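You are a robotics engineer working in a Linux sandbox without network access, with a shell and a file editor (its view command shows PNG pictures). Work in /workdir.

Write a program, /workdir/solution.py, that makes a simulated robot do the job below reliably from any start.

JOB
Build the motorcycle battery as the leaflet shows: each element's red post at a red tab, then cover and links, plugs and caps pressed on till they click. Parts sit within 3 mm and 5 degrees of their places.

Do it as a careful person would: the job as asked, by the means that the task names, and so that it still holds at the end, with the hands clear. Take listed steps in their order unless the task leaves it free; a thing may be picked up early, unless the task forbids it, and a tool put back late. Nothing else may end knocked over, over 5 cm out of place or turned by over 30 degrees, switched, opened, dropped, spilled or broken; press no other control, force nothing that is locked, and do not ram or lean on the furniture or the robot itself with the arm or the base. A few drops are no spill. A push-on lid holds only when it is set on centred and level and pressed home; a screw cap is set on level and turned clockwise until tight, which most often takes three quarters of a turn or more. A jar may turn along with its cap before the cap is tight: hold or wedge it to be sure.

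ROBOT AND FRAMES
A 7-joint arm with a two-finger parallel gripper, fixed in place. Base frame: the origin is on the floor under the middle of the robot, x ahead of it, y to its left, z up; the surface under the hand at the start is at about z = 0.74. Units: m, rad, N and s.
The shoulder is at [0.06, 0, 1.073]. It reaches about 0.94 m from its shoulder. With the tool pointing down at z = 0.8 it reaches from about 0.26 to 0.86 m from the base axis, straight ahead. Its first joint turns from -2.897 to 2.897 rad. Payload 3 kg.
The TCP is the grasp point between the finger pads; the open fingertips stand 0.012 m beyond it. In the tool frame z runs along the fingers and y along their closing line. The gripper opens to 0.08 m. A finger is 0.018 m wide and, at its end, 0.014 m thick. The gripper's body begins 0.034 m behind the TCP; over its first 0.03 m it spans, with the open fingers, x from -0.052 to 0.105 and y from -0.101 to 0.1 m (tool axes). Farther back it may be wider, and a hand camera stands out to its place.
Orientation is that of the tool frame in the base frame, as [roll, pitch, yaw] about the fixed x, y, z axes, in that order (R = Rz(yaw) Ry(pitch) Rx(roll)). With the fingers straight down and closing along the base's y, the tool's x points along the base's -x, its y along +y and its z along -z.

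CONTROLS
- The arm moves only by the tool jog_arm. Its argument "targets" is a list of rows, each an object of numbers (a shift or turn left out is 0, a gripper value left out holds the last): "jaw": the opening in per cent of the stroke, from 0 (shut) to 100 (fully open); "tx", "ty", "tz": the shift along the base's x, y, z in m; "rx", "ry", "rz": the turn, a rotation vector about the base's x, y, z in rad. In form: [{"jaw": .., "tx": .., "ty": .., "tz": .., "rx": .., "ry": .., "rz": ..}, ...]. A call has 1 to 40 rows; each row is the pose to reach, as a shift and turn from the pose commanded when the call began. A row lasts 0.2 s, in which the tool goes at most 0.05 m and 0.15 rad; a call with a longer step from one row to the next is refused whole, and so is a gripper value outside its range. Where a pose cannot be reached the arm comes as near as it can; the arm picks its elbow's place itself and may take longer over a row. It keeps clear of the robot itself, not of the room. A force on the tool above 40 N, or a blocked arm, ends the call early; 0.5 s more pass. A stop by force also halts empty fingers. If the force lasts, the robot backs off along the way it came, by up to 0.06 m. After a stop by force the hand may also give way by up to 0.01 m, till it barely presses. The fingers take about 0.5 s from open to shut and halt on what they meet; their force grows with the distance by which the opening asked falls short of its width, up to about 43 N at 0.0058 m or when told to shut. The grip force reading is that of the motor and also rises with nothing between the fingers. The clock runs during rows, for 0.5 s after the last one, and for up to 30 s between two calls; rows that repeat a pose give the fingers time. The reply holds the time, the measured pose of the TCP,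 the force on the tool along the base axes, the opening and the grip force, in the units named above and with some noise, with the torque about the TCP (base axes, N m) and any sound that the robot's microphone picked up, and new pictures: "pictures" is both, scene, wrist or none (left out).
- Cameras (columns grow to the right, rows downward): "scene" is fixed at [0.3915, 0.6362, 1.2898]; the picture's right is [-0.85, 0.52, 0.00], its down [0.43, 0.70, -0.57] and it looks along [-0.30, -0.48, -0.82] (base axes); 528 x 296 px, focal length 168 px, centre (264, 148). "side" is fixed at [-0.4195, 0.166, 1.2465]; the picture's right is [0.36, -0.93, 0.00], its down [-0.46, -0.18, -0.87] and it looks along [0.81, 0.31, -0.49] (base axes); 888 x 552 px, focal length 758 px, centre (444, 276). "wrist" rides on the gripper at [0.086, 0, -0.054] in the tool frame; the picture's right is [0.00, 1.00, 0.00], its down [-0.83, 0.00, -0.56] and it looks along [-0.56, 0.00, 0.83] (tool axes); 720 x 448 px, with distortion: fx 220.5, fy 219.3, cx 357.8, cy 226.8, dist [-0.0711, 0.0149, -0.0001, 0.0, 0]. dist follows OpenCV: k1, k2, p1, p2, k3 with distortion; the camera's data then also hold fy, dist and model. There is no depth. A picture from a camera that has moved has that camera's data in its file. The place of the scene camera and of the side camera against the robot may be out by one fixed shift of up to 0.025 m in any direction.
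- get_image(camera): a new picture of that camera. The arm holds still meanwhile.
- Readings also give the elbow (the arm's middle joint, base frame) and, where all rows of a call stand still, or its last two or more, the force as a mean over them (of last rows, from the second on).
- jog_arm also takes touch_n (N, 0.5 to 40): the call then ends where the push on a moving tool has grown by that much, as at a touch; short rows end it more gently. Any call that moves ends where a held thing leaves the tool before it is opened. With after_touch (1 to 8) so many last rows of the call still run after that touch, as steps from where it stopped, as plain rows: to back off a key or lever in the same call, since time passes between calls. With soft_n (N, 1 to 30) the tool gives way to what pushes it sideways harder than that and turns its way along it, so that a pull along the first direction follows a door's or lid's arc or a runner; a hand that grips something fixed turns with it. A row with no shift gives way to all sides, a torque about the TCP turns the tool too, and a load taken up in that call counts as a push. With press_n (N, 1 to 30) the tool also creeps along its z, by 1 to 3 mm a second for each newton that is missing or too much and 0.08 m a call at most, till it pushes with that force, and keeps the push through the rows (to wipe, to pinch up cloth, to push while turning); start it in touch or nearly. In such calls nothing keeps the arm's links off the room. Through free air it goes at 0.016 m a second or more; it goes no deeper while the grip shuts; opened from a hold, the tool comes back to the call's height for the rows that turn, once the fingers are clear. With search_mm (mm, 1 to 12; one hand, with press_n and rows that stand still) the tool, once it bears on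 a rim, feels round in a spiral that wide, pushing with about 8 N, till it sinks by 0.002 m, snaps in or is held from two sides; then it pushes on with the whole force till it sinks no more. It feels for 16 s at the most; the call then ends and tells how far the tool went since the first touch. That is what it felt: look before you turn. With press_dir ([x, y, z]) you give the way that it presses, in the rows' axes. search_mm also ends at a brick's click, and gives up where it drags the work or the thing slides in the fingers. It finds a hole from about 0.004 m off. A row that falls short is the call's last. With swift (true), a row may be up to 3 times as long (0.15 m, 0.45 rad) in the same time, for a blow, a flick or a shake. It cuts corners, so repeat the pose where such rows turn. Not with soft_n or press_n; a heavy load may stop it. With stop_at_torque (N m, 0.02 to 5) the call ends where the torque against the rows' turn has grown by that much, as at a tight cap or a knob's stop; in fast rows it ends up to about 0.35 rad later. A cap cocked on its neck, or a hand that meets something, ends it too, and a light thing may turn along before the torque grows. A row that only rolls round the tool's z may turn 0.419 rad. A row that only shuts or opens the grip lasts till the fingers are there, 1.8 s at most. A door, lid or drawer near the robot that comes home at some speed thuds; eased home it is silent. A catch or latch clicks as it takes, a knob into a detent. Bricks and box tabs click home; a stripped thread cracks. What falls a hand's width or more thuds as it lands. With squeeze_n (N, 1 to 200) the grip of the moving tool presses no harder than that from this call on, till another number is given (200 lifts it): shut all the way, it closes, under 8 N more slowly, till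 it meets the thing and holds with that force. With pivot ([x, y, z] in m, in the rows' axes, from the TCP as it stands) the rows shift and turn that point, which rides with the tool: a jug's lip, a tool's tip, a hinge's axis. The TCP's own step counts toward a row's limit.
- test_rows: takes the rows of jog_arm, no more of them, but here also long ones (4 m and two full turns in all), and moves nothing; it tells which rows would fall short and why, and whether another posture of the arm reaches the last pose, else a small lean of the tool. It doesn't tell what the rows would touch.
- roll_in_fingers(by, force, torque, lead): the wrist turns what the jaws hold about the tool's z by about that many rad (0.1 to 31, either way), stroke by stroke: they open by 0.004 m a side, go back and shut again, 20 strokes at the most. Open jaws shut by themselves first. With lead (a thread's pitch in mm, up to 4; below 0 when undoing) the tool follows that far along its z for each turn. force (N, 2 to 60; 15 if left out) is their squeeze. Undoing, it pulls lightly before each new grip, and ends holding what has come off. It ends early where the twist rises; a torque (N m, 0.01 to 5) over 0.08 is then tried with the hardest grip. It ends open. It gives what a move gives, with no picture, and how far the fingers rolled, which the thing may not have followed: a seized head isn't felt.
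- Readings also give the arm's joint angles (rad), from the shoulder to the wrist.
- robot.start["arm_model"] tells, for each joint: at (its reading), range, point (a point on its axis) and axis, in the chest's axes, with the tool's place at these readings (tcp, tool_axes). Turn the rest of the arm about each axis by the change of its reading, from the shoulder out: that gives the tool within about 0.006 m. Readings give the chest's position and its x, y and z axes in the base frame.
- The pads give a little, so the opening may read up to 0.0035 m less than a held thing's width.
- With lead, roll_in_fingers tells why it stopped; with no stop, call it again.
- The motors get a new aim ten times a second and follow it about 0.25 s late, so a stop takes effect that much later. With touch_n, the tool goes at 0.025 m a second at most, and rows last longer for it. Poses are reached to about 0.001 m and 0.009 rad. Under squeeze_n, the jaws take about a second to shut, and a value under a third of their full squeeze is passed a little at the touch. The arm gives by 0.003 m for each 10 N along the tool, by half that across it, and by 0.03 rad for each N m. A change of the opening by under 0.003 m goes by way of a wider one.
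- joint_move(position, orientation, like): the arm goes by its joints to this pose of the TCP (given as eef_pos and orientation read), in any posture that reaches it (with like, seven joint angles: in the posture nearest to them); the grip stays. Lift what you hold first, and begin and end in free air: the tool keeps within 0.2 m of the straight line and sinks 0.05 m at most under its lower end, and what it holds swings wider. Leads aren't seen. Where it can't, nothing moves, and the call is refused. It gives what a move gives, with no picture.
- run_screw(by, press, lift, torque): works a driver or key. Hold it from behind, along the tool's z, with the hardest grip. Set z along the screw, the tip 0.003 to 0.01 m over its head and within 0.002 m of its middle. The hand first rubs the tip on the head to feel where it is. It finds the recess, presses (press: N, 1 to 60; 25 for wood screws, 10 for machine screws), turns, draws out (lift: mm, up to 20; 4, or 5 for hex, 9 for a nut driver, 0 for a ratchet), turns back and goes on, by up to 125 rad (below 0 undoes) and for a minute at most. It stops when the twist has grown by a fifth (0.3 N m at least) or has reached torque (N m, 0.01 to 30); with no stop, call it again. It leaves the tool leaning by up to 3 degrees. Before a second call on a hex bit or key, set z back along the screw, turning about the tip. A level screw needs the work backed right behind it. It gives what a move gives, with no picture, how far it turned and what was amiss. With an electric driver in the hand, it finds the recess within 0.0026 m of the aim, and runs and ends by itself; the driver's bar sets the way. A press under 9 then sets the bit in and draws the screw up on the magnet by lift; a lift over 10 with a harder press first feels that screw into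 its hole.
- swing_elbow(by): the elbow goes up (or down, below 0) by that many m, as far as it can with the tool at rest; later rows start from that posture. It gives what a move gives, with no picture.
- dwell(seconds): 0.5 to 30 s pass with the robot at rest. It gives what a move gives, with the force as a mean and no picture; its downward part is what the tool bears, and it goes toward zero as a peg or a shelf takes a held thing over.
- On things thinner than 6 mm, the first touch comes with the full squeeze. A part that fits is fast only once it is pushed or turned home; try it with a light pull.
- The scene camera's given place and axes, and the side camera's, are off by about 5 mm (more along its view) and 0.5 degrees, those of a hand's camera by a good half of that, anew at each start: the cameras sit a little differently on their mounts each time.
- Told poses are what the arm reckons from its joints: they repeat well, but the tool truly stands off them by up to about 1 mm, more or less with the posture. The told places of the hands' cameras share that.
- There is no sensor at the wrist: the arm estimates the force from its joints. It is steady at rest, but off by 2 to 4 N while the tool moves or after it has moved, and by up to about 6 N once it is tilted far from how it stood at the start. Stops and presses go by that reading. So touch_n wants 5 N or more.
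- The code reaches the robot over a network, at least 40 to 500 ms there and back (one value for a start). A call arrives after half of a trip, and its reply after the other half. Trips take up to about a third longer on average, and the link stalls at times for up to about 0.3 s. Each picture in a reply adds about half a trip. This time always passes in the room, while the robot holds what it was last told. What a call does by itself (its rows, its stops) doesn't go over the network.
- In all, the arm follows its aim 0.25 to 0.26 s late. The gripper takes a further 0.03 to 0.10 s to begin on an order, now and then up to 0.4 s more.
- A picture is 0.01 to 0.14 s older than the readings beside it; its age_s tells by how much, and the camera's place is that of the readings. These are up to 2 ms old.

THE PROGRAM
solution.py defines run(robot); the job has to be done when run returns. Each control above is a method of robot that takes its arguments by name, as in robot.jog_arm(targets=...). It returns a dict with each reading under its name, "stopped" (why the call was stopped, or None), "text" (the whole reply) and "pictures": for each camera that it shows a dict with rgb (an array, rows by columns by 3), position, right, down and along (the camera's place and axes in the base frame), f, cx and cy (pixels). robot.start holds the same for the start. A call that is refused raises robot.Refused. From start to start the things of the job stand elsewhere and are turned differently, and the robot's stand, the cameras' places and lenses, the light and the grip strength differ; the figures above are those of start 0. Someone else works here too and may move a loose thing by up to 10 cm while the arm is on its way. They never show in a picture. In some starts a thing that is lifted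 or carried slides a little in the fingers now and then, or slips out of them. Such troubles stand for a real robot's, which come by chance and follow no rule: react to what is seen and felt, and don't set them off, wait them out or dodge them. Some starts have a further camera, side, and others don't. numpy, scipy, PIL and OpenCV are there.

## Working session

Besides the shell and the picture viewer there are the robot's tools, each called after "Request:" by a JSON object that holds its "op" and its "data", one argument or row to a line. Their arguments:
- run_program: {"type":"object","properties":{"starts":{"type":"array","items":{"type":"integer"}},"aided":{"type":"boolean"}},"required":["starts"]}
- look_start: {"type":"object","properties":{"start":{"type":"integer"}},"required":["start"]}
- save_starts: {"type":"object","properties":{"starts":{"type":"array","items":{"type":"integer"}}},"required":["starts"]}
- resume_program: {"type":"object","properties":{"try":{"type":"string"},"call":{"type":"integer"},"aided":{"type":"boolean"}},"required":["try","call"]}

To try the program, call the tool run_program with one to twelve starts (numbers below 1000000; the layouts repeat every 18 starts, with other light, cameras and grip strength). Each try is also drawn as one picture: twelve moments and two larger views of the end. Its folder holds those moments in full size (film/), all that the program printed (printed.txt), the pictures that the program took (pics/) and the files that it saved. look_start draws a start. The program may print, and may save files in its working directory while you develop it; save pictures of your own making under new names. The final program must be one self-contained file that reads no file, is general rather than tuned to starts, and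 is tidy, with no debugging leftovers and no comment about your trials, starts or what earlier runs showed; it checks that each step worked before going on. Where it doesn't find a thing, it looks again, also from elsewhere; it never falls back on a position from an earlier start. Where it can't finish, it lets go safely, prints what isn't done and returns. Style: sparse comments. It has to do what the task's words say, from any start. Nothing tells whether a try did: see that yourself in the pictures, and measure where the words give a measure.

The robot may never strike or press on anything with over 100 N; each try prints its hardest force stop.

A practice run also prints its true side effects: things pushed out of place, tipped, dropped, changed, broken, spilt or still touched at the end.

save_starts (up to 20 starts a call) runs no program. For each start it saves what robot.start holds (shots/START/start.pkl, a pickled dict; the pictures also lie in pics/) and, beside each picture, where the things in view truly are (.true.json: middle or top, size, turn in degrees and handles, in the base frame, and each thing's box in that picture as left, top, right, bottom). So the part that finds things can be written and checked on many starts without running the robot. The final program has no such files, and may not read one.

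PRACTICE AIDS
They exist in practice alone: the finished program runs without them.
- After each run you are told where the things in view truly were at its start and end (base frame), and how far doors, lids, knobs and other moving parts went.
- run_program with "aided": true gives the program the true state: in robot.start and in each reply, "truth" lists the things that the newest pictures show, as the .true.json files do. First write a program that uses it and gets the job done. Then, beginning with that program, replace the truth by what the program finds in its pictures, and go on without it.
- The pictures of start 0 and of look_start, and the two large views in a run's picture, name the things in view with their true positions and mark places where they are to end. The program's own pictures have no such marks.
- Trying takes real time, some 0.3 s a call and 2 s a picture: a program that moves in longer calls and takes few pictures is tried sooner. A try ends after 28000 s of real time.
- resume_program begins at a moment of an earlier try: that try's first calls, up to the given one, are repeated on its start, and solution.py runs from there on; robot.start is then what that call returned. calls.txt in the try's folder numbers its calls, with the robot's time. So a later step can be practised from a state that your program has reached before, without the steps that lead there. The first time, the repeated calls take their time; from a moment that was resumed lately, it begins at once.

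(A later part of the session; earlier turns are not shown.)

```bash
cd /workdir && cat src/g_job.py
```

```text
# ---------------------------------------------------------------- the job

@dataclass(eq=False)
class Seat:
    """A part's place, in the frame of the case (elements, cover) or of the cover (the rest)."""
    name: str
    kind: Kind
    place: np.ndarray


def leaflet_order():
    seats = [Seat(f"element {i + 1}", ELEMENT, shift(CELLS[i], 0, 12) @ turn("z", 180 * (i % 2)))
             for i in (0, 2, 4, 1, 3, 5)]
    seats.append(Seat("cover", COVER, shift(z=RIM - 6)))
    seats += [Seat(f"link {i + 1}-{i + 2}", LINK, shift(CELLS[i] + 16.5, -POST if i % 2 else POST, 15))
              for i in (0, 2, 4, 1, 3)]
    seats += [Seat(cap.name, cap, shift(CELLS[i], -POST, 15)) for cap, i in ((RED_CAP, 0), (BLUE_CAP, 5))]
    # The end plugs go first: with a neighbour in, there is no room for the fingers beside the caps.
    return seats + [Seat(f"plug {i + 1}", PLUG, shift(CELLS[i], 0, 17.3)) for i in (0, 5, 1, 2, 3, 4)]


OVER_CASE = [shift(x, y, z) @ pointing(heading, tilt) for x, y, z, heading, tilt in
             ((0, 0, 220, 90, -20), (10, 0, 200, 0, 0), (0, 20, 165, 90, 0), (-10, 0, 190, 180, 0))]
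SURVEY = ((-270, -10), (-130, -150), (70, -150), (290, -140), (380, -40), (240, 50))
FEELING = [(0, 0)] + [(radius * np.cos(a), radius * np.sin(a))
                      for radius, angles in ((1.4, (0, 180, 90, 270)), (2.5, (0, 180, 60, 240, 120, 300)))
                      for a in np.radians(angles)]


class Job:
    def __init__(self, robot):
        self.arm = Arm(robot)
        self.mount, self.gain = NOMINAL_MOUNT, np.ones(3)
        self.world = self.planner = None
        self.held = self.origin = self.width = None
        self.filled = {}

    # ------------------------------------------------------------ looking

    def view(self, reply=None):
        reply = reply or self.arm.reply
        return View(reply["pictures"]["wrist"], tool_pose(reply), reply["width"], self.mount, self.gain)

    def find_bench(self):
        """Look round for the case, and end over it with all of it in view."""
        arm, start = self.arm, bearing(self.arm.pose[:3, 3])
        lookouts = [turn("z", np.clip(start + swing, -150, 150)) @ shift(520, 0, 1100) @ pointing(0, -10)
                    for swing in (0, -35, 35, -70, 70, -105, 105)]
        for lookout in [shift(z=max(0, 1100 - arm.pose[2, 3] / MM)) @ arm.pose] + lookouts:
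            arm.move(pose(UP * max(0, lookout[2, 3] - arm.pose[2, 3])) @ arm.pose, lookout, opening=WIDE_OPEN, look=True)
            bench = find_case(self.view())
            for _ in range(3):
                if bench is None or not arm.can_reach(bench @ OVER_CASE[0]):
                    break
                arm.move(bench @ OVER_CASE[0], look=True)
                guess, bench = bench, find_case(self.view())
                if bench is not None and distance(guess, bench) < 20 * MM:
                    return bench
        raise Trouble("the case was not found")

    def get_bearings(self):
        """Find the case, measure how the camera sits on the hand, and map the bench."""
        bench, replies = self.find_bench(), [self.arm.reply]
        for tool in OVER_CASE[1:]:
            self.arm.move(bench @ tool, look=True)
            replies.append(self.arm.reply)
        self.mount, bench, support = calibrate([self.view(reply) for reply in replies[1:]], bench)
        if support < 0.5:
            raise Trouble("the pictures of the case don't agree")
        self.gain = white_balance(self.view(replies[0]), bench)
        views = [self.view(replies[i]) for i in (0, 1, 3)]
        self.world = World(bench, views)
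        self.planner = Planner(self.world, self.arm)
        self.world.observe(views[0])

    def look_from(self, tool):
        self.travel(tool, opening=WIDE_OPEN, look=True)
        view = self.view()
        self.world.observe(view)
        return view

    def look_at(self, point, heading=90):
        return self.look_from(self.planner.vantage(point, self.mount, heading))

    def survey(self, heading=90, until=lambda: False):
        for x, y in SURVEY:
            if not until():
                self.look_at(carry(self.world.bench, np.array([x, y, 0]) * MM), heading)

    def loose(self, kind):
        """The loose parts of a kind; looks for them, from several sides, if none is known."""
        for heading in (90, 20, 160):
            self.survey(heading, until=lambda: self.world.of_kind(kind))
        if not self.world.of_kind(kind):
            raise Trouble(f"no {kind.name} was found")
        return self.world.of_kind(kind)

    # ------------------------------------------------------------ moving parts

    def load(self):
        """Points on the held part, in tool axes."""
        if self.held is None:
            return np.zeros((0, 3))
        corners = self.held.kind.shape.hull / MM
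        return carry(self.held.pose, box_skin(corners.min(0), corners.max(0), 12) * MM)

    def travel(self, goal, **options):
        """Go up, over everything on the way, and straight down to the goal."""
        here, terrain = self.arm.pose, Terrain(self.world)
        way = np.array([here] + between(here, goal, 10 * MM, 0.06))
        floor = 130 if self.held is None and self.world.missing(ELEMENT) else 30
        height = max(np.max(way[:, 2, 3] + terrain.lift(way, self.load(), floor * MM)), here[2, 3], goal[2, 3])
        up, over = (pose(UP * (height - T[2, 3])) @ T for T in (here, goal))
        if height > here[2, 3] + 2 * MM:
            self.arm.move(up)
        self.arm.move(*([over, goal] if height > goal[2, 3] + 2 * MM else [goal]), **options)

    def has_grip(self):
        return abs(self.arm.width / MM + 0.5 - self.width) < 2.5

    def sight(self, seat):
        """Go over a part that suits the seat and find it afresh from there."""
        kind, target = seat.kind, self.target(seat)
        for _ in range(6):
            move, thing = self.planner.plan(self.loose(kind), target)
            hover = shift(z=60 if kind is ELEMENT else 80) @ move.pick
            hover[2, 3] += max(0, Terrain(self.world).lift([hover], self.load())[0])
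            expected = thing.middle
            view = self.look_from(hover)
            seen = [other for other in self.world.of_kind(kind)
                    if view in other.views and np.linalg.norm(other.middle - expected) < 15 * MM]
            if seen:
                return self.planner.plan(seen, target)
            if thing in self.world.loose:
                self.world.loose.remove(thing)
            self.look_at(expected)
        raise Trouble(f"the {kind.name} is not where it was seen")

    def take(self, seat):
        """Pick up a part for the seat; gives the move that it was taken for."""
        arm = self.arm
        move, thing = self.sight(seat)
        self.width = move.width
        # The way in is as upright as the pads allow.
        up = unit(UP - move.pick[:3, 1] * move.pick[2, 1])
        up /= up[2]
        start = pose(22 * MM * up) @ move.pick
        if angle_between(arm.pose, start) > 15 or np.linalg.norm((arm.pose - start)[:2, 3]) > 15 * MM:
            self.travel(shift(z=38) @ start, opening=move.width + OPEN_TO_TAKE)
        arm.settle(start, opening=move.width + OPEN_TO_TAKE)
        arm.lower(arm.pose[2, 3] - move.pick[2, 3], 9, 4 * MM, up)
        if arm.pose[2, 3] - move.pick[2, 3] > 3 * MM:
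            raise Trouble(f"the fingers met something on the way down to the {seat.kind.name}")
        arm.grip(0)
        if not self.has_grip():
            arm.grip(move.width + OPEN_TO_TAKE)
            raise Trouble(f"the fingers didn't close on the {seat.kind.name} as they should")
        self.world.loose.remove(thing)
        self.held, self.origin = Thing(seat.kind, inverse(move.grasp)), thing.pose
        return move

    def measure_grip(self, view):
        """Find how the part sits in the fingers, where it may have slid or tipped."""
        shape, pivot = self.held.kind.shape, view.tool
        expected = pivot @ self.held.pose
        spread = (1.5, 0.5, 1.5, 0.5, 2, 0.5 if len(self.held.kind.spins) < 3 else 0)
        best = fit([view], shape, expected, spread, pivot=pivot)
        for x, z, tip in grid((0, -4, 4), (0, 4, 8), (0, -8, 8)) if best[1] < 0.6 else ():
            guess = pivot @ shift(x, 0, z) @ turn("y", tip) @ self.held.pose
            best = max(best, fit([view], shape, guess, spread, pivot=pivot, reaches=(6, 4, 2.5, 1.5)),
                       key=lambda result: result[1] - angle_between(result[0], expected) / 50)
        if best[1] < 0.35 or not self.has_grip():
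            raise Trouble(f"the {self.held.kind.name} is not in the fingers as it should be")
        self.held.pose = inverse(pivot) @ best[0]

    def target(self, seat):
        return (self.world.cover.pose if seat.kind.cue else self.world.case) @ seat.place

    def locate_battery(self, view, held=()):
        """Measure the case, or the cover once it is on, anew from this posture of the arm."""
        world = self.world
        shape, T = world.cover.body if world.cover else (CASE, world.case)
        blockers = [thing.body for thing in world.built + world.loose if thing is not world.cover] + list(held)
        T, support, count = fit([view], shape, T, (1.5, 1.5, 1, 0, 0, 0.5), blockers)
        if support > 0.45 and count > 60:
            if world.cover:
                world.cover.pose = T
            else:
                world.case = T

    def take_aim(self, seat, seated):
        """The tool pose that seats the held part, from one picture of both the part and its place.

        seated is the pose that the part is to have, seen from its seat.
        """
        kind = seat.kind
        goal = self.target(seat) @ seated @ inverse(self.held.pose)
        ahead = unit(-goal[:3, 0] * [1, 1, 0]) * {ELEMENT: 45, COVER: 110}.get(kind, 0) * MM
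        sighting = pose(ahead + UP * (kind.entry + 20) * MM) @ goal
        sighting[2, 3] += max(0, Terrain(self.world).lift([sighting], self.load())[0])
        self.travel(sighting, look=True)
        view = self.view()
        self.measure_grip(view)
        self.locate_battery(view, [(kind.shape, view.tool @ self.held.pose)])
        return self.target(seat) @ seated @ inverse(self.held.pose)

    def set_in(self, seat, move):
        """Lower the held part into its seat, feeling round for it if it lands on an edge."""
        kind, arm = seat.kind, self.arm
        seated = inverse(self.target(seat)) @ move.place @ self.held.pose
        stride = {ELEMENT: 5, COVER: 2.5}.get(kind, 1.5) * MM
        for x, y in FEELING:
            goal = self.take_aim(seat, seated)
            aside = unit(goal[:3, 0] * [1, 1, 0]) * x + unit(goal[:3, 1] * [1, 1, 0]) * y
            above = pose((aside + UP * (kind.entry + 4)) * MM) @ goal
            arm.settle(above)
            touched = arm.lower(arm.pose[2, 3] - goal[2, 3] + 9 * MM, 8, stride)
            if not self.has_grip():
                raise Trouble(f"the {kind.name} left the fingers")
            if touched and arm.pose[2, 3] - goal[2, 3] < 3 * MM and (not kind.clicks or self.press_home()):
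                return
            arm.move(pose(UP * (above[2, 3] - arm.pose[2, 3])) @ arm.pose, stride=15 * MM)
        raise Trouble(f"{seat.name} doesn't go into its place")

    def press_home(self):
        for force in (8, 14, 22):
            if not self.arm.heard("snap"):
                self.arm.lower(18 * MM, force, 1 * MM)
        return self.arm.heard("snap")

    def let_go(self):
        thing, self.held = Thing(self.held.kind, self.arm.pose @ self.held.pose), None
        self.arm.grip(max(self.width, self.arm.width / MM) + OPEN_TO_LEAVE)
        self.arm.move(shift(z=30) @ self.arm.pose, stride=20 * MM)
        return thing

    def set_down(self, resting, measure=True):
        """Stand or lay the held part on the table."""
        self.travel(shift(z=60) @ resting @ inverse(self.held.pose), look=measure)
        if measure:
            self.measure_grip(self.view())
        self.arm.settle(shift(z=16) @ resting @ inverse(self.held.pose))
        self.arm.lower(24 * MM, 6, 1.5 * MM)
        thing = self.let_go()
        self.world.loose.append(thing)
        self.look_at(thing.middle)

    def shows_seated(self, seat, thing):
        """Whether the newest picture shows the part in its place."""
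        view = self.view()
        self.locate_battery(view, [thing.body])
        blockers = [(CASE, self.world.case)] * (seat.kind is ELEMENT)
        blockers += [other.body for other in self.world.built if other.kind is not COVER and other is not thing]
        spread = (2, 2, 0, 0, 0, 2) if len(seat.kind.spins) < 3 else (2, 2, 0, 0, 0, 0)
        T, support, _ = fit([view], seat.kind.shape, self.target(seat), spread, blockers)
        self.debug = support, inverse(self.target(seat)) @ T
        if support > 0.45 and distance(T, self.target(seat)) < 3 * MM:
            thing.pose = T
            return True
        return False

    def fill(self, seat):
        for _ in range(5):
            move = self.take(seat)
            if move.final:
                break
            self.set_down(move.place @ self.held.pose)
        else:
            raise Trouble(f"the {seat.kind.name} could not be stood up")
        self.set_in(seat, move)
        thing = self.let_go()
        self.arm.move(shift(z=55) @ self.arm.pose, opening=WIDE_OPEN, look=True)
        seen = self.shows_seated(seat, thing)
        self.world.built.append(thing)
        if seat.kind is COVER:
            self.world.cover = thing
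        for heading in (20, 160):
            if not seen:
                self.look_at(thing.middle, heading)
                seen = self.shows_seated(seat, thing)
        self.filled[seat] = seen

    def press_loosened(self):
        """If a cap or plug was heard to come loose, press on each until all have clicked again."""
        arm, pressed = self.arm, [thing for thing in self.world.built if thing.kind.clicks]
        for thing in sorted(pressed, key=lambda thing: distance(thing.pose, arm.pose)):
            if arm.clicked < len(pressed):
                top = thing.pose @ shift(z=thing.kind.shape.hull[:, 2].max() / MM + 12)
                above = pose(top[:3, 3] + 8 * MM * UP) @ pointing(bearing(self.world.bench[:3, 1]))
                self.travel(shift(z=25) @ above, opening=0)
                arm.settle(above)
                self.press_home()
                arm.move(shift(z=40) @ arm.pose)
        return arm.clicked >= len(pressed)

    def recover(self):
        """Put down what is held, and look for what was dropped or missed."""
        world, held = self.world, self.held
        if held is not None and self.arm.width > 5 * MM:
            self.set_down(self.origin, measure=False)
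            return
        spot = np.r_[self.arm.pose[:2, 3], TABLE + 0.06 * (held is not None and held.kind is ELEMENT)]
        known = held and len(world.of_kind(held.kind))
        self.held = None
        for heading in (90, 160, 20):
            self.look_at(spot, heading)
            if held is None or len(world.of_kind(held.kind)) > known:
                break

    def build(self, seats):
        self.get_bearings()
        self.survey()
        for seat in seats:
            for attempt in range(7):
                try:
                    if attempt:
                        self.recover()
                    self.fill(seat)
                    break
                except Trouble as trouble:
                    print(f"{seat.name}: {trouble}")
            else:
                raise Trouble(f"{seat.name} could not be set in")
        if not self.press_loosened():
            print("a cap or plug has come loose")


def run(robot):
    job, seats = Job(robot), leaflet_order()
    try:
        job.build(seats)
    except Trouble as trouble:
        print(f"stopped: {trouble}")
    missing = [seat.name for seat in seats if not job.filled.get(seat)]
    print(f"not done: {', '.join(missing)}" if missing else "the battery is built")
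```

```bash
cd /workdir && cat src/c_vision.py src/d_world.py
```

```text
# ---------------------------------------------------------------- pictures

NOMINAL_MOUNT = shift(86, 0, -54.7) @ turn("y", -34.2) @ turn("z", 90)
TABLE_COLOUR = np.array([195, 182, 150], np.float32)
EDGE_NOISE, BLEED = 0.7, 0.4


class View:
    """A picture from the hand's camera, with the tool's pose and opening when it was taken."""

    def __init__(self, picture, tool, width, mount, gain):
        self.rgb = picture["rgb"] * np.asarray(gain, np.float32)
        self.focal = np.array([picture["f"], picture.get("fy", picture["f"])])
        self.centre = np.array([picture["cx"], picture["cy"]]) - 0.5
        self.dist = np.asarray(picture.get("dist", np.zeros(5)), float)
        self.size = np.array(self.rgb.shape[1::-1])
        self.tool, self.hand = tool, hand_shape(round(width / MM))
        self.camera = tool @ mount
        self.masks = {}

    @property
    def eye(self):
        return self.camera[:3, 3]

    def mounted(self, mount):
        view = copy.copy(self)
        view.camera = self.tool @ mount
        return view

    def bend(self, xy):
        k1, k2, p1, p2, k3 = self.dist
        x, y = xy[..., 0], xy[..., 1]
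        r2 = np.minimum(x * x + y * y, 9.0)
        radial = 1 + r2 * (k1 + r2 * (k2 + r2 * k3))
        return np.stack([x * radial + 2 * p1 * x * y + p2 * (r2 + 2 * x * x),
                         y * radial + p1 * (r2 + 2 * y * y) + 2 * p2 * x * y], -1)

    def project(self, points):
        q = (points - self.eye) @ self.camera[:3, :3]
        return self.bend(q[..., :2] / np.maximum(q[..., 2:], 1e-3)) * self.focal + self.centre

    def on_level(self, pixels, z):
        """Where the sight lines of the pixels reach a height."""
        bent = (np.asarray(pixels, float) - self.centre) / self.focal
        xy = bent.copy()
        for _ in range(10):
            xy += bent - self.bend(xy)
        rays = np.concatenate([xy, np.ones_like(xy[..., :1])], -1) @ self.camera[:3, :3].T
        return self.eye + rays * (z - self.eye[2]) / np.minimum(rays[..., 2:], -1e-3)

    def inside(self, pixels, border=3):
        return np.all((pixels >= border) & (pixels <= self.size - 1 - border), -1)

    def sample(self, pixels):
        pixels = np.asarray(pixels, np.float32)
        return cv2.remap(self.rgb, pixels[..., 0], pixels[..., 1], cv2.INTER_CUBIC, borderMode=cv2.BORDER_REPLICATE)

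    def hidden(self, points, blockers, margin=0.7 * MM):
        hidden = ~self.inside(self.project(points))
        for shape, T in [(self.hand, self.tool), *blockers]:
            back = inverse(T)
            hidden |= shape.hides(carry(back, self.eye), carry(back, points), margin)
        return hidden

    def coloured(self, cue):
        r, g, b = np.moveaxis(cv2.GaussianBlur(self.rgb, (0, 0), 0.7), -1, 0)
        total = r + g + b + 30
        if cue == "red":
            return (r - g) / total > 0.17
        if cue == "blue":
            return (b - r) / total > 0.12
        if cue == "yellow":
            return ((g - b) / total > 0.15) & (g > 0.6 * r)
        return ((b - r > -0.048 * total) | (total < 240) & (b - r > -0.07 * total)) & (b - r < 0.1 * total)

    def blobs(self, cue, least=5):
        """The middles of the patches of a colour."""
        _, _, stats, middles = cv2.connectedComponentsWithStats(self.coloured(cue).astype(np.uint8))
        return middles[1:][stats[1:, cv2.CC_STAT_AREA] >= least]

    def silhouette(self, shape, T, border=3, bores=True):
        """A small image of the shape, 1 inside and -1 in a band around it, and the pixel of its first corner."""
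        pixels = [self.project(carry(T, corners)) for corners in shape.corners]
        low = np.floor(np.vstack(pixels).min(0)).astype(int) - border
        size = np.minimum(np.ceil(np.vstack(pixels).max(0)).astype(int) + border + 1 - low, 300)

        def drawn(polygons):
            fine = np.zeros(3 * size[::-1], np.uint8)
            for corners in polygons:
                cv2.fillConvexPoly(fine, cv2.convexHull(np.round(3 * (corners - low) + 1).astype(np.int32)), 1)
            return fine[1::3, 1::3].astype(np.float32)

        inner, holes = drawn(pixels), drawn(self.project(carry(T, rim)) for rim in shape.bores if bores)
        return inner * (2 - holes) - cv2.dilate(inner, np.ones((2 * border - 1,) * 2, np.uint8)), low


def window(image, low, size):
    """A part of an image, with zeros beyond its border."""
    return cv2.warpAffine(image, np.float32([[1, 0, -low[0]], [0, 1, -low[1]]]), (int(size[0]), int(size[1])),
                          flags=cv2.INTER_NEAREST)


def likeness(mask, template):
    """How well a silhouette fits at each place of a mask (1 coloured, -1 not, 0 out of sight); 1 is a perfect fit."""
    inner = np.maximum(template, 0)
    filled = cv2.matchTemplate(mask, inner, cv2.TM_CCORR)
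    spilled = cv2.matchTemplate(np.maximum(mask, 0), inner - template, cv2.TM_CCORR)
    return (filled - spilled) / max(inner.sum(), 1)


def cue_level(cue, rgb):
    """How much of the cue a colour has, in steps of about one clear edge."""
    r, g, b = np.moveaxis(np.maximum(rgb, 0), -1, 0)
    total = r + g + b + 30
    if cue in ("light", "dark", "either"):
        return np.log(total) * (-10 if cue == "dark" else 10)
    if cue == "grey":
        return 25 * (b - r) / total
    return {"red": 12 * (r - g), "blue": 12 * (b - r), "yellow": 18 * (g - b)}[cue] / (total + 250)


def visible_edges(view, shape, T, blockers):
    """The edge points that the view should show: their indices, the ways into the shape, and their cues."""
    eye = carry(inverse(T), view.eye)
    sight = unit(eye - shape.points)
    front, second = np.sum(shape.face * sight, 1), np.sum(shape.other * sight, 1)
    marks = ~shape.other.any(1)
    contour = np.where(marks, front > 0.2, front * second < 0)
    crease = shape.crease & (front > 0.15) & (second > 0.15)
    index = np.flatnonzero(contour | crease)
    index = index[~shape.hides(eye, shape.points[index])]
    index = index[~view.hidden(carry(T, shape.points[index]), blockers)]
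    inward = np.where((front[index] > 0)[:, None], np.cross(shape.face[index], shape.along[index]),
                      np.cross(shape.along[index], shape.other[index]))
    # A contour that has more of the same colour right behind it doesn't show.
    outward = unit(np.cross(shape.along[index], sight[index]))
    outward *= -np.sign(np.sum(outward * inward, 1))[:, None]
    beyond = eye + 3 * (shape.points[index] + 0.8 * MM * outward - eye)
    keep = np.ones(len(index), bool)
    for cue in set(shape.cues[index]):
        same = (shape.cues[index] == cue) & ~marks[index] & ~crease[index]
        keep[same] = ~shape.hides(eye, beyond[same], 0, cue)
    return index[keep], inward[keep], np.where(crease[index], "light", shape.cues[index])[keep]


def find_edges(view, shape, T, blockers, reach):
    """Edge points of the shape, the pixels where the view shows them, their outward normals there, how clear they
    are, and how much lighter their inner side is."""
    index, inward, cues = visible_edges(view, shape, T, blockers)
    points = shape.points[index]
    if not len(points):
        return points, np.zeros((0, 2)), np.zeros((0, 2)), np.zeros(0), np.zeros(0)
    pixels = view.project(carry(T, points))
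    tangent = unit(view.project(carry(T, points + 1e-4 * shape.along[index])) - pixels)
    normal = tangent[:, ::-1] * [1, -1]
    normal *= -np.sign(np.sum(normal * (view.project(carry(T, points + 1e-4 * inward)) - pixels), 1))[:, None]
    steps = np.arange(-reach - 2, reach + 2.01, 0.5)
    line = pixels[:, None] + steps[:, None] * normal[:, None]
    profile = sum(view.sample(line + k * tangent[:, None]) for k in (-0.8, 0, 0.8)) / 3
    slope = np.linalg.norm(profile[:, 2:] - profile[:, :-2], axis=2)
    contrast = np.zeros((len(points), len(steps) - 8))
    for cue in set(cues):
        level = cue_level(cue, profile[cues == cue])
        wide, narrow = level[:, 1:-7] - level[:, 7:-1], 2.5 * (level[:, 3:-5] - level[:, 5:-3])
        sign = np.sign(wide) if cue == "either" else 1
        contrast[cues == cue] = np.minimum(sign * wide, sign * narrow)
    before, here, after = slope[:, 2:-4], slope[:, 3:-3], slope[:, 4:-2]
    strength = np.clip(contrast, 0, 1) * np.clip(here / 10, 0, 1) * ((here >= before) & (here > after))
    merit = strength * (1 + 0.15 * np.log1p(np.maximum(contrast, 0))) * np.exp(-0.5 * (steps[4:-4] / reach) ** 2)
    best = np.arange(len(points)), merit.argmax(1)
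    fine = 0.25 * (after - before)[best] / np.maximum((2 * here - before - after)[best], 1e-6)
    offset = steps[4:-4][best[1]] + np.clip(fine, -0.3, 0.3)
    light = cue_level("light", profile)
    return (points, pixels + offset[:, None] * normal, normal, strength[best],
            np.tanh((light[:, :-8] - light[:, 8:])[best] / 10))


def adjust(scene, count, reaches):
    """Fit count unknowns, each thought to be within about 1 of 0, to the edges in pictures.

    scene(x) lists (view, shape, pose, blockers). Gives x, the share of edge points that were met, and their number.
    One more unknown tells how far light areas bleed into dark ones.
    """
    count += 1
    x = np.zeros(count)
    for reach in reaches:
        found = [find_edges(*item, reach) for item in scene(x[:-1])]
        strength, lighter = (np.concatenate([edges[i] for edges in found]) for i in (3, 4))

        def misses(y):
            return BLEED * y[-1] * lighter + np.concatenate(
                [np.sum((view.project(carry(T, points)) - pixels) * normal, 1)
                 for (view, _, T, _), (points, pixels, normal, _, _) in zip(scene(y[:-1]), found)])

        miss = misses(x)
        slopes = np.array([misses(x + step) - miss for step in 0.01 * np.eye(count)]).T / 0.01
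        for scale in (0.7, 0.4, 0.25, 0.25):
            weight = strength / (1 + (miss / (scale * reach)) ** 2) ** 2 / EDGE_NOISE ** 2
            step = -np.linalg.solve(slopes.T @ (slopes * weight[:, None]) + np.eye(count),
                                    slopes.T @ (weight * miss) + x)
            x, miss = x + step, miss + slopes @ step
    return x[:-1], np.sum(np.minimum(1, 2 * strength) * (np.abs(miss) < 0.8)) / max(len(miss), 1), len(miss)


def in_si(spread):
    return np.r_[np.array(spread[:3]) * MM, np.radians(spread[3:])]


def fit(views, shape, T, spread, blockers=(), reaches=(4, 2.5, 1.5), pivot=None):
    """Fit a pose that may be off by the spread (mm, degrees) along and about the pivot's axes."""
    pivot = pose(carry(T, shape.middle)) if pivot is None else pivot
    ways, local = np.diag(in_si(spread))[np.nonzero(spread)], inverse(pivot) @ T

    def moved(x):
        return pivot @ pose(*np.split(x @ ways, 2)) @ local

    x, support, count = adjust(lambda x: [(view, shape, moved(x), blockers) for view in views], len(ways), reaches)
    return moved(x), support, count


def sweep(views, shape, poses, blockers, offset=4 * MM):
    """The one among many poses at which the shape is most clearly lighter than what is around its marks."""
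    light = np.flatnonzero(shape.cues == "light")
    light = light[::max(1, len(light) // 30)]
    inward = np.cross(shape.face[light], shape.along[light])
    probes = np.vstack([shape.points[light] + offset * inward, shape.points[light] - offset * inward])
    score = np.zeros(len(poses))
    for view in views:
        level = np.where(table_in_sight(view, blockers, 20) > 0, cue_level("light", view.rgb), np.nan)
        level = np.pad(level, 1, constant_values=np.nan)
        for part in np.array_split(np.arange(len(poses)), 1 + len(poses) // 5000):
            pixels = np.clip(view.project(carry(poses[part], probes)) + 1.5, 0, view.size + 1).astype(int)
            inner, outer = np.split(level[pixels[..., 1], pixels[..., 0]], 2, axis=1)
            score[part] += np.nansum(np.clip(inner - outer, -1, 1), 1)
    return poses[score.argmax()]


def table_in_sight(view, blockers, height, within=None):
    """A mask of the pixels whose sight lines come down to a height (mm) over the table unhindered."""
    columns, rows = (np.arange(1.5, size, 4) for size in view.size)
    points = view.on_level(grid(rows, columns)[:, ::-1], TABLE + height * MM)
    free = np.ones(len(points), bool) if within is None else within(points)
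    free[free] = ~view.hidden(points[free], blockers, 2.5 * MM)
    free = free.reshape(len(rows), len(columns)).astype(np.float32)
    return cv2.resize(free, tuple(view.size), interpolation=cv2.INTER_NEAREST)


# ---------------------------------------------------------------- what stands where

SIGHT_RANGE = 0.4


@dataclass(eq=False)
class Thing:
    kind: Kind
    pose: np.ndarray
    views: list = field(default_factory=list)

    @property
    def body(self):
        return self.kind.shape, self.pose

    @property
    def middle(self):
        return carry(self.pose, self.kind.shape.middle)


def find_case(view):
    """The bench frame, from the pattern of the red tabs on the case; None if the view doesn't show it."""
    tabs = np.c_[CELLS, [-49, 49] * 3] * MM @ [1, 1j]
    spots = view.on_level(view.blobs("red", 4), TABLE + (RIM - 4) * MM)[:, :2] @ [1, 1j]
    guesses = []
    for a, b in itertools.permutations(spots, 2):
        for first in (0, 2) if abs(abs(b - a) - 66 * MM) < 8 * MM else ():
            expected = a + (tabs - tabs[first]) * (b - a) / abs(b - a)
            nearest = spots[np.abs(expected[:, None] - spots).argmin(1)]
            met = np.abs(nearest - expected) < 14 * MM
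            if met.sum() >= 4:
                along = np.sum((nearest[met] - nearest[met].mean()) * np.conj(tabs[met] - tabs[met].mean()))
                along /= abs(along)
                guesses.append((met.sum(), np.mean(nearest[met] - tabs[met] * along), along))
    fits = []
    for _, middle, along in sorted(guesses, key=lambda guess: -guess[0])[:12]:
        along *= np.sign((middle * np.conj(along)).imag)
        guess = pose((middle.real, middle.imag, TABLE), UP * np.angle(along))
        bench, support, count = fit([view], CASE, guess, (8, 8, 3, 0, 0, 3), reaches=(6, 4, 2.5, 1.5))
        if support > 0.55 and count > 250:
            fits.append((support, pose(UP * (TABLE - bench[2, 3])) @ bench))
    return max(fits, key=lambda result: result[0], default=(0, None))[1]


def white_balance(view, bench):
    spots = carry(bench, grid(range(-150, 400, 10), range(-200, 100, 10), [0]) * MM)
    spots = spots[~view.hidden(spots, [(CASE, bench)])]
    return TABLE_COLOUR / np.median(view.sample(view.project(spots)[None])[0], 0)


def calibrate(views, bench):
    """The camera's true mount and the bench frame, from views of the empty case with the tool turned many ways."""
    mount_spread, bench_spread = in_si((3, 3, 3, 0.4, 0.4, 0.4)), in_si((8, 8, 0, 0, 0, 2))

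    def solved(x):
        return nudge(NOMINAL_MOUNT, x[:6] * mount_spread), nudge(bench, x[6:] * bench_spread)

    def scene(x):
        mount, frame = solved(x)
        return [(view.mounted(mount), CASE, frame, []) for view in views]

    x, support, _ = adjust(scene, 12, (12, 9, 6, 4, 3, 2, 1.5, 1.5))
    return (*solved(x), support)


def element_probes():
    """Points on an element with their normals, and what they should show: red, blue stripes or neither."""
    red = np.vstack([grid([-11, 0, 11], [-POST - 6, -POST + 6], [88]), grid([0], [-POST], [95, 100, 105, 110])])
    groups = [(red, 0 * UP, (1, 0)), (red * [1, -1, 1], 0 * UP, (-0.5, -0.5)),
              (grid([-6, 6], [-42, -12, 0, 12, 42], [81]), UP, (-0.5, 1))]
    for side in (-1, 1):
        groups += [(grid([-6, 6], [side * 46], range(10, 80, 15)), (0, side, 0), (0, 0.7)),
                   (grid([side * 11.5], [-38, 0, 38], [10, 40, 70]), (side, 0, 0), (-0.3, -0.5))]
    return [np.vstack([np.broadcast_to(group[i], (len(group[0]), len(group[i]) if i else 3)) for group in groups])
            for i in range(3)]


def leaning_guesses(view, pixel):
    """Poses, leaning or lying ones too, of an element whose red strap is at a pixel; the likeliest come first."""
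    points, normals, shown = element_probes()
    r, g, b = np.moveaxis(cv2.GaussianBlur(view.rgb, (0, 0), 2), -1, 0)
    maps = np.clip(np.dstack([5 * (r - g), 40 * (b - r)]) / (r + g + b + 30)[..., None], 0, 1)
    strap, random = np.array([0, -POST, 93]) * MM, np.random.default_rng(0)

    def placed(x):
        poses = np.tile(np.eye(4), (len(x), 1, 1))
        poses[:, :3, :3] = (Rotation.from_rotvec(x[:, :3] * [1, 1, 0]) * Rotation.from_rotvec(x[:, :3] * UP)).as_matrix()
        height = -carry(poses, ELEMENT.shape.hull[::3] - strap)[..., 2].min(1) + np.clip(x[:, 3], 0, 15) * MM
        poses[:, :3, 3] = view.on_level(pixel + x[:, 4:], TABLE + height[:, None]) - poses[:, :3, :3] @ strap
        return poses

    def score(x):
        poses = placed(x)
        probes = carry(poses, points * MM)
        facing = np.sum(unit(view.eye - probes) * (normals @ np.swapaxes(poses[:, :3, :3], 1, 2)), -1)
        column, row = np.moveaxis(np.clip(view.project(probes) + 0.5, 0, view.size - 1).astype(int), -1, 0)
        return np.sum(np.sum(maps[row, column] * shown, -1) * np.where(normals.any(1), facing > 0.1, 1), 1)

    x = np.c_[grid(*[np.linspace(-1.5, 1.5, 11)] * 2, np.arange(24) * np.pi / 12, [5]), np.zeros((121 * 24, 2))]
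    x = x[np.argsort(-score(x))[:12]]
    for spread in np.geomspace(1, 0.2, 6):
        tries = x[:, None] + spread * random.normal(size=(len(x), 80, 6)) * [0.12, 0.12, 0.12, 4, 3, 3]
        scores = score(tries.reshape(-1, 6)).reshape(len(x), -1)
        x = np.take_along_axis(tries, np.argsort(-scores)[:, :8, None], 1).mean(1)
    return placed(x[np.argsort(-score(x))[:8]])


def fit_large(view, kind, guesses, blockers, reaches):
    """The best fit of an element or the cover from several guesses; one that comes out nearly level is made level."""
    fits = [fit([view], kind.shape, T, (4, 4, 3, 3, 3, 4), blockers, reaches) for T in guesses]
    T, support, count = max(fits, key=lambda result: result[1] * min(result[2], 120))
    if T[2, 2] > np.cos(np.radians(4)):
        levels = TABLE + np.array([0, 5] if kind is ELEMENT else [0]) * MM
        top = carry(T, kind.shape.hull.max(0) * UP)
        level = pose(np.r_[top[:2], levels[np.abs(levels - T[2, 3]).argmin()]]) @ turn("z", bearing(T[:3, 0]))
        upright = fit([view], kind.shape, level, (3, 3, 0, 0, 0, 2), blockers)
        if upright[1] > support - 0.1:
            return upright
    return T, support, count


class World:
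    """The bench with its fixtures, the loose parts on it and the parts that are built in."""

    def __init__(self, bench, views):
        self.bench, self.case, self.cover = bench, bench, None
        self.loose, self.built, self.holes = [], [], []
        self.fixtures = [(CASE, bench), (NEST, bench), (NEXT_STATION, bench)]
        self.front_edge, self.tape = self.find_front_edge(views[0]), self.find_tape(views)
        self.find_fixture(views, LEAFLET, range(-300, 400, 12), range(120, 340, 4), np.arange(-30, 31, 1.5))
        strip = self.find_fixture(views, STRIP, range(-200, 400, 4), range(-220, -80, 3), (-3, 0, 3))
        if strip is not None:
            self.holes = [strip @ shift(x, 0, STRIP_TOP - 8.7) for x in STRIP_HOLES]

    def find_front_edge(self, view):
        ys = np.arange(-400, -160, 2)
        pixels = view.project(carry(self.bench, grid(ys, np.arange(-100, 300, 10), [0])[:, [1, 0, 2]] * MM))
        pixels = pixels.reshape(len(ys), -1, 2)
        level = cue_level("yellow", view.sample(pixels)) - cue_level("yellow", TABLE_COLOUR)
        other = np.mean(view.inside(pixels) & (np.abs(level) > 0.3), 1) > 0.5
        return ys[other].max(initial=ys[0])

    def find_tape(self, views):
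        """The x of the yellow line that runs across the bench."""
        xs, ys = np.arange(300, 540, 2), np.arange(-220, 100, 10)
        points = carry(self.bench, grid(xs, ys, [0]) * MM)
        yellow = np.zeros(len(points))
        for view in views:
            column, row = np.clip(view.project(points) + 0.5, 0, view.size - 1).astype(int).T
            yellow += view.coloured("yellow")[row, column] & ~view.hidden(points, self.fixtures[:2])
        yellow = np.convolve(yellow.reshape(len(xs), -1).sum(1), np.ones(7), "same")
        return xs[yellow.argmax()] if yellow.max() > 50 else np.inf

    def find_fixture(self, views, shape, xs, ys, yaws):
        poses = np.repeat([self.bench @ turn("z", yaw) for yaw in yaws], len(xs) * len(ys), 0)
        poses[:, :3, 3] = np.tile(carry(self.bench, grid(xs, ys, [0]) * MM), (len(yaws), 1))
        guess = sweep(views, shape, poses, self.fixtures)
        T, support, _ = fit(views, shape, guess, (8, 8, 0, 0, 0, 2), self.fixtures, (6, 4, 2.5, 2))
        self.debug = getattr(self, "debug", []) + [(inverse(self.bench) @ T, support)]
        if support < 0.3:
            return None
        self.fixtures.append((shape, T))
        return T

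    def bodies(self, but=None):
        return self.fixtures + [thing.body for thing in self.loose + self.built if thing is not but]

    def blockers(self, but=None):
        """All bodies but the small loose parts."""
        things = self.built + self.of_kind(ELEMENT) + self.of_kind(COVER)
        return self.fixtures + [thing.body for thing in things if thing is not but]

    def of_kind(self, kind):
        return [thing for thing in self.loose if thing.kind is kind]

    def on_bench(self, points, beyond=0):
        x, y, _ = np.moveaxis(carry(inverse(self.bench), points) / MM, -1, 0)
        return (np.abs(x - 55) < 485) & (y > self.front_edge + 4 - beyond) & (y < 400)

    def observe(self, view, held=()):
        """Bring the loose parts up to date with what the view shows."""
        self.follow_large(view, list(held))
        for kind in SMALL_KINDS:
            self.follow_small(view, kind, self.blockers() + list(held))

    def follow_large(self, view, held):
        for thing in self.of_kind(ELEMENT) + self.of_kind(COVER):
            if np.linalg.norm(thing.middle - view.eye) < SIGHT_RANGE:
                T, support, count = fit_large(view, thing.kind, [thing.pose], self.blockers(thing) + held, (4, 2.5, 1.5))
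                if count > 100 and support > 0.6:
                    thing.pose, thing.views = T, [view]
                elif count > 80 and support < 0.5:
                    self.loose.remove(thing)
        for kind, guesses, needed in self.large_guesses(view, held):
            T, support, count = fit_large(view, kind, guesses, self.blockers() + held, (8, 6, 4, 2.5, 1.5))
            if support > needed and count > 120 and all(distance(T, t.pose) > 15 * MM for t in self.of_kind(kind)):
                self.loose = [t for t in self.loose if kind.shape.clearance(carry(inverse(T), t.middle)) > 3 * MM]
                self.loose.append(Thing(kind, T, [view]))
                if kind is ELEMENT and not self.built and all(distance(T, P) > 40 * MM for _, P in self.fixtures):
                    self.fixtures.append((POCKET, T))

    def missing(self, kind):
        return {ELEMENT: 6, COVER: 1}[kind] > sum(thing.kind is kind for thing in self.loose + self.built)

    def large_guesses(self, view, held):
        """Poses of the cover and of elements that would account for red and blue patches not yet explained."""
        def unexplained(pixels, height):
            spots = view.on_level(pixels, TABLE + height * MM)
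            spots = spots[self.on_bench(spots) & (np.linalg.norm(spots - view.eye, axis=1) < SIGHT_RANGE + 0.15)]
            return spots[~view.hidden(spots, self.blockers() + held, 5 * MM)]

        for red, blue in itertools.product(*(unexplained(view.blobs(cue, 20), 15) for cue in ("red", "blue"))):
            if self.missing(COVER) and abs(np.linalg.norm(blue - red) - 165 * MM) < 10 * MM:
                yield COVER, [pose((red + blue) / 2) @ turn("z", bearing(blue - red)) @ shift(0, POST, -15)], 0.55
        for pixel in view.blobs("red", 120)[:, None]:
            for strap in unexplained(pixel, 97) if self.missing(ELEMENT) else ():
                yaws = bearing(self.bench[:3, 0]) + np.arange(4) * 90
                yield ELEMENT, [pose(strap) @ turn("z", yaw) @ shift(0, POST, -92) for yaw in yaws], 0.65
        for pixel in view.blobs("red", 120)[:, None]:
            if self.missing(ELEMENT) and len(unexplained(pixel, 60)):
                yield ELEMENT, leaning_guesses(view, pixel[0]), 0.75

    def colour_mask(self, view, cue, blockers):
        """1 where the view shows the colour on the table, -1 where it doesn't, 0 where it can't tell."""
        height, beyond = (0, 0) if cue == "grey" else (STRIP_TOP + 3, 30)
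        if height not in view.masks:
            view.masks[height] = table_in_sight(view, blockers, height, lambda points: self.on_bench(points, beyond) & (
                np.linalg.norm(points - view.eye, axis=1) < SIGHT_RANGE + 0.05))
        mask = np.where(view.coloured(cue), 1, -1).astype(np.float32) * view.masks[height]
        if cue == "yellow":
            pixels = np.argwhere(mask > 0)
            x = carry(inverse(self.bench), view.on_level(pixels[:, ::-1], TABLE))[:, 0] / MM
            mask[tuple(pixels[np.abs(x - self.tape) < 11].T)] = 0
        if cue == "grey":
            mask[(mask < 0) & (cv2.dilate(view.coloured("yellow").astype(np.uint8), np.ones((5, 5))) > 0)] = -0.3
        return mask

    def follow_small(self, view, kind, blockers):
        mask = view.masks[kind.cue] = self.colour_mask(view, kind.cue, blockers)
        known, seen = self.of_kind(kind), []
        left = mask.copy()
        patches = cv2.morphologyEx((mask > 0).astype(np.uint8), cv2.MORPH_CLOSE, np.ones((5, 5)))
        _, labels, stats, _ = cv2.connectedComponentsWithStats(patches)
        for label in np.flatnonzero(stats[:, cv2.CC_STAT_AREA] >= 50)[1:]:
            for _ in range(6):
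                pixels = np.argwhere((labels == label) & (left > 0))[:, ::-1]
                thing = self.recognise(view, kind, left, pixels, blockers) if len(pixels) >= 50 else None
                if thing is None or any(np.linalg.norm(thing.middle - other.middle) < 15 * MM for other in seen):
                    break
                seen.append(thing)
                template, low = view.silhouette(*thing.body, bores=False)
                left[window(np.abs(template), -low, view.size) > 0] = 0
        for thing in known:
            replaced = any(np.linalg.norm(thing.middle - new.middle) < 15 * MM for new in seen)
            if replaced or self.match(view, *thing.body, kind.cue) < -0.5:
                self.loose.remove(thing)
        self.loose += seen

    def match(self, view, shape, T, cue):
        """From 1, where the view shows just this silhouette, through 0, where it can't tell, to -1."""
        if not view.inside(view.project(carry(T, shape.middle))):
            return 0.0
        template, low = view.silhouette(shape, T)
        return likeness(window(view.masks[cue], low, template.shape[::-1]), template)[0, 0]

    def best_rest(self, view, kind, rests, mask, pixel, slack):
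        """The rest pose and place, within slack pixels of one pixel, whose silhouette fits the mask best."""
        middle = kind.shape.middle
        height = TABLE + carry(rests[0], middle)[2]
        spot = pose(np.r_[view.on_level(pixel, height)[:2], TABLE])
        best = -np.inf, None, None
        for rest in rests:
            template, low = view.silhouette(kind.shape, spot @ rest)
            scores = likeness(window(mask, low - slack, np.array(template.shape[::-1]) + 2 * slack), template)
            if scores.max() > best[0]:
                best = scores.max(), rest, pixel + np.unravel_index(scores.argmax(), scores.shape)[::-1] - slack
        score, rest, pixel = best
        return score, pose(np.r_[view.on_level(pixel, height)[:2], TABLE]) @ rest, pixel

    def recognise(self, view, kind, mask, pixels, blockers):
        """The part that accounts best for some of the pixels of a patch, if there is one."""
        own = np.minimum(mask, 0)
        own[pixels[:, 1], pixels[:, 0]] = 1
        slack = np.ptp(pixels, axis=0) // 2 + 2
        pixel = (pixels.min(0) + pixels.max(0)) / 2
        if slack.max() > 100:
            return None
        score, T, pixel = self.best_rest(view, kind, kind.rests[0][::2], own, pixel, slack)
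        if score < 0.05 or np.linalg.norm(T[:3, 3] - view.eye) > SIGHT_RANGE:
            return None
        guesses = [self.best_rest(view, kind, rests, own, pixel, 6)[1] for rests in kind.rests]
        if kind is PLUG:
            guesses += [hole for hole in self.holes if distance(hole, guesses[0]) < 15 * MM]
        earlier = [old for thing in self.of_kind(kind) if distance(thing.pose, T) < 35 * MM for old in thing.views]
        earlier = list(dict.fromkeys(earlier))
        options = []
        for rank, guess in enumerate(guesses):
            yaw = 8 if rank == 2 or kind is LINK else 0
            T, support, _ = fit([view], kind.shape, guess, (2, 2, 0, 0, 0, yaw), blockers, (3, 2, 1.5))
            scores = [self.match(old, kind.shape, T, kind.cue) for old in earlier]
            score = self.match(view, kind.shape, T, kind.cue)
            merit = score + 0.5 * support + (np.mean(np.maximum(scores, 0)) if scores else 0) + (0.1, 0, 0, 0.1)[rank]
            if score > 0.2 and support > 0.4 and score + support > 0.95:
                options.append((merit, T, [old for old, s in zip(earlier, scores) if s > 0.3], (rank, score, support)))
        if not options:
            return None
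        _, T, views, dbg = max(options, key=lambda option: option[0])
        thing = Thing(kind, T, views[:2] + views[2:][-1:] + [view])
        thing.debug = dbg, [(o[3][0], round(o[0], 2)) for o in options]
        return thing
```

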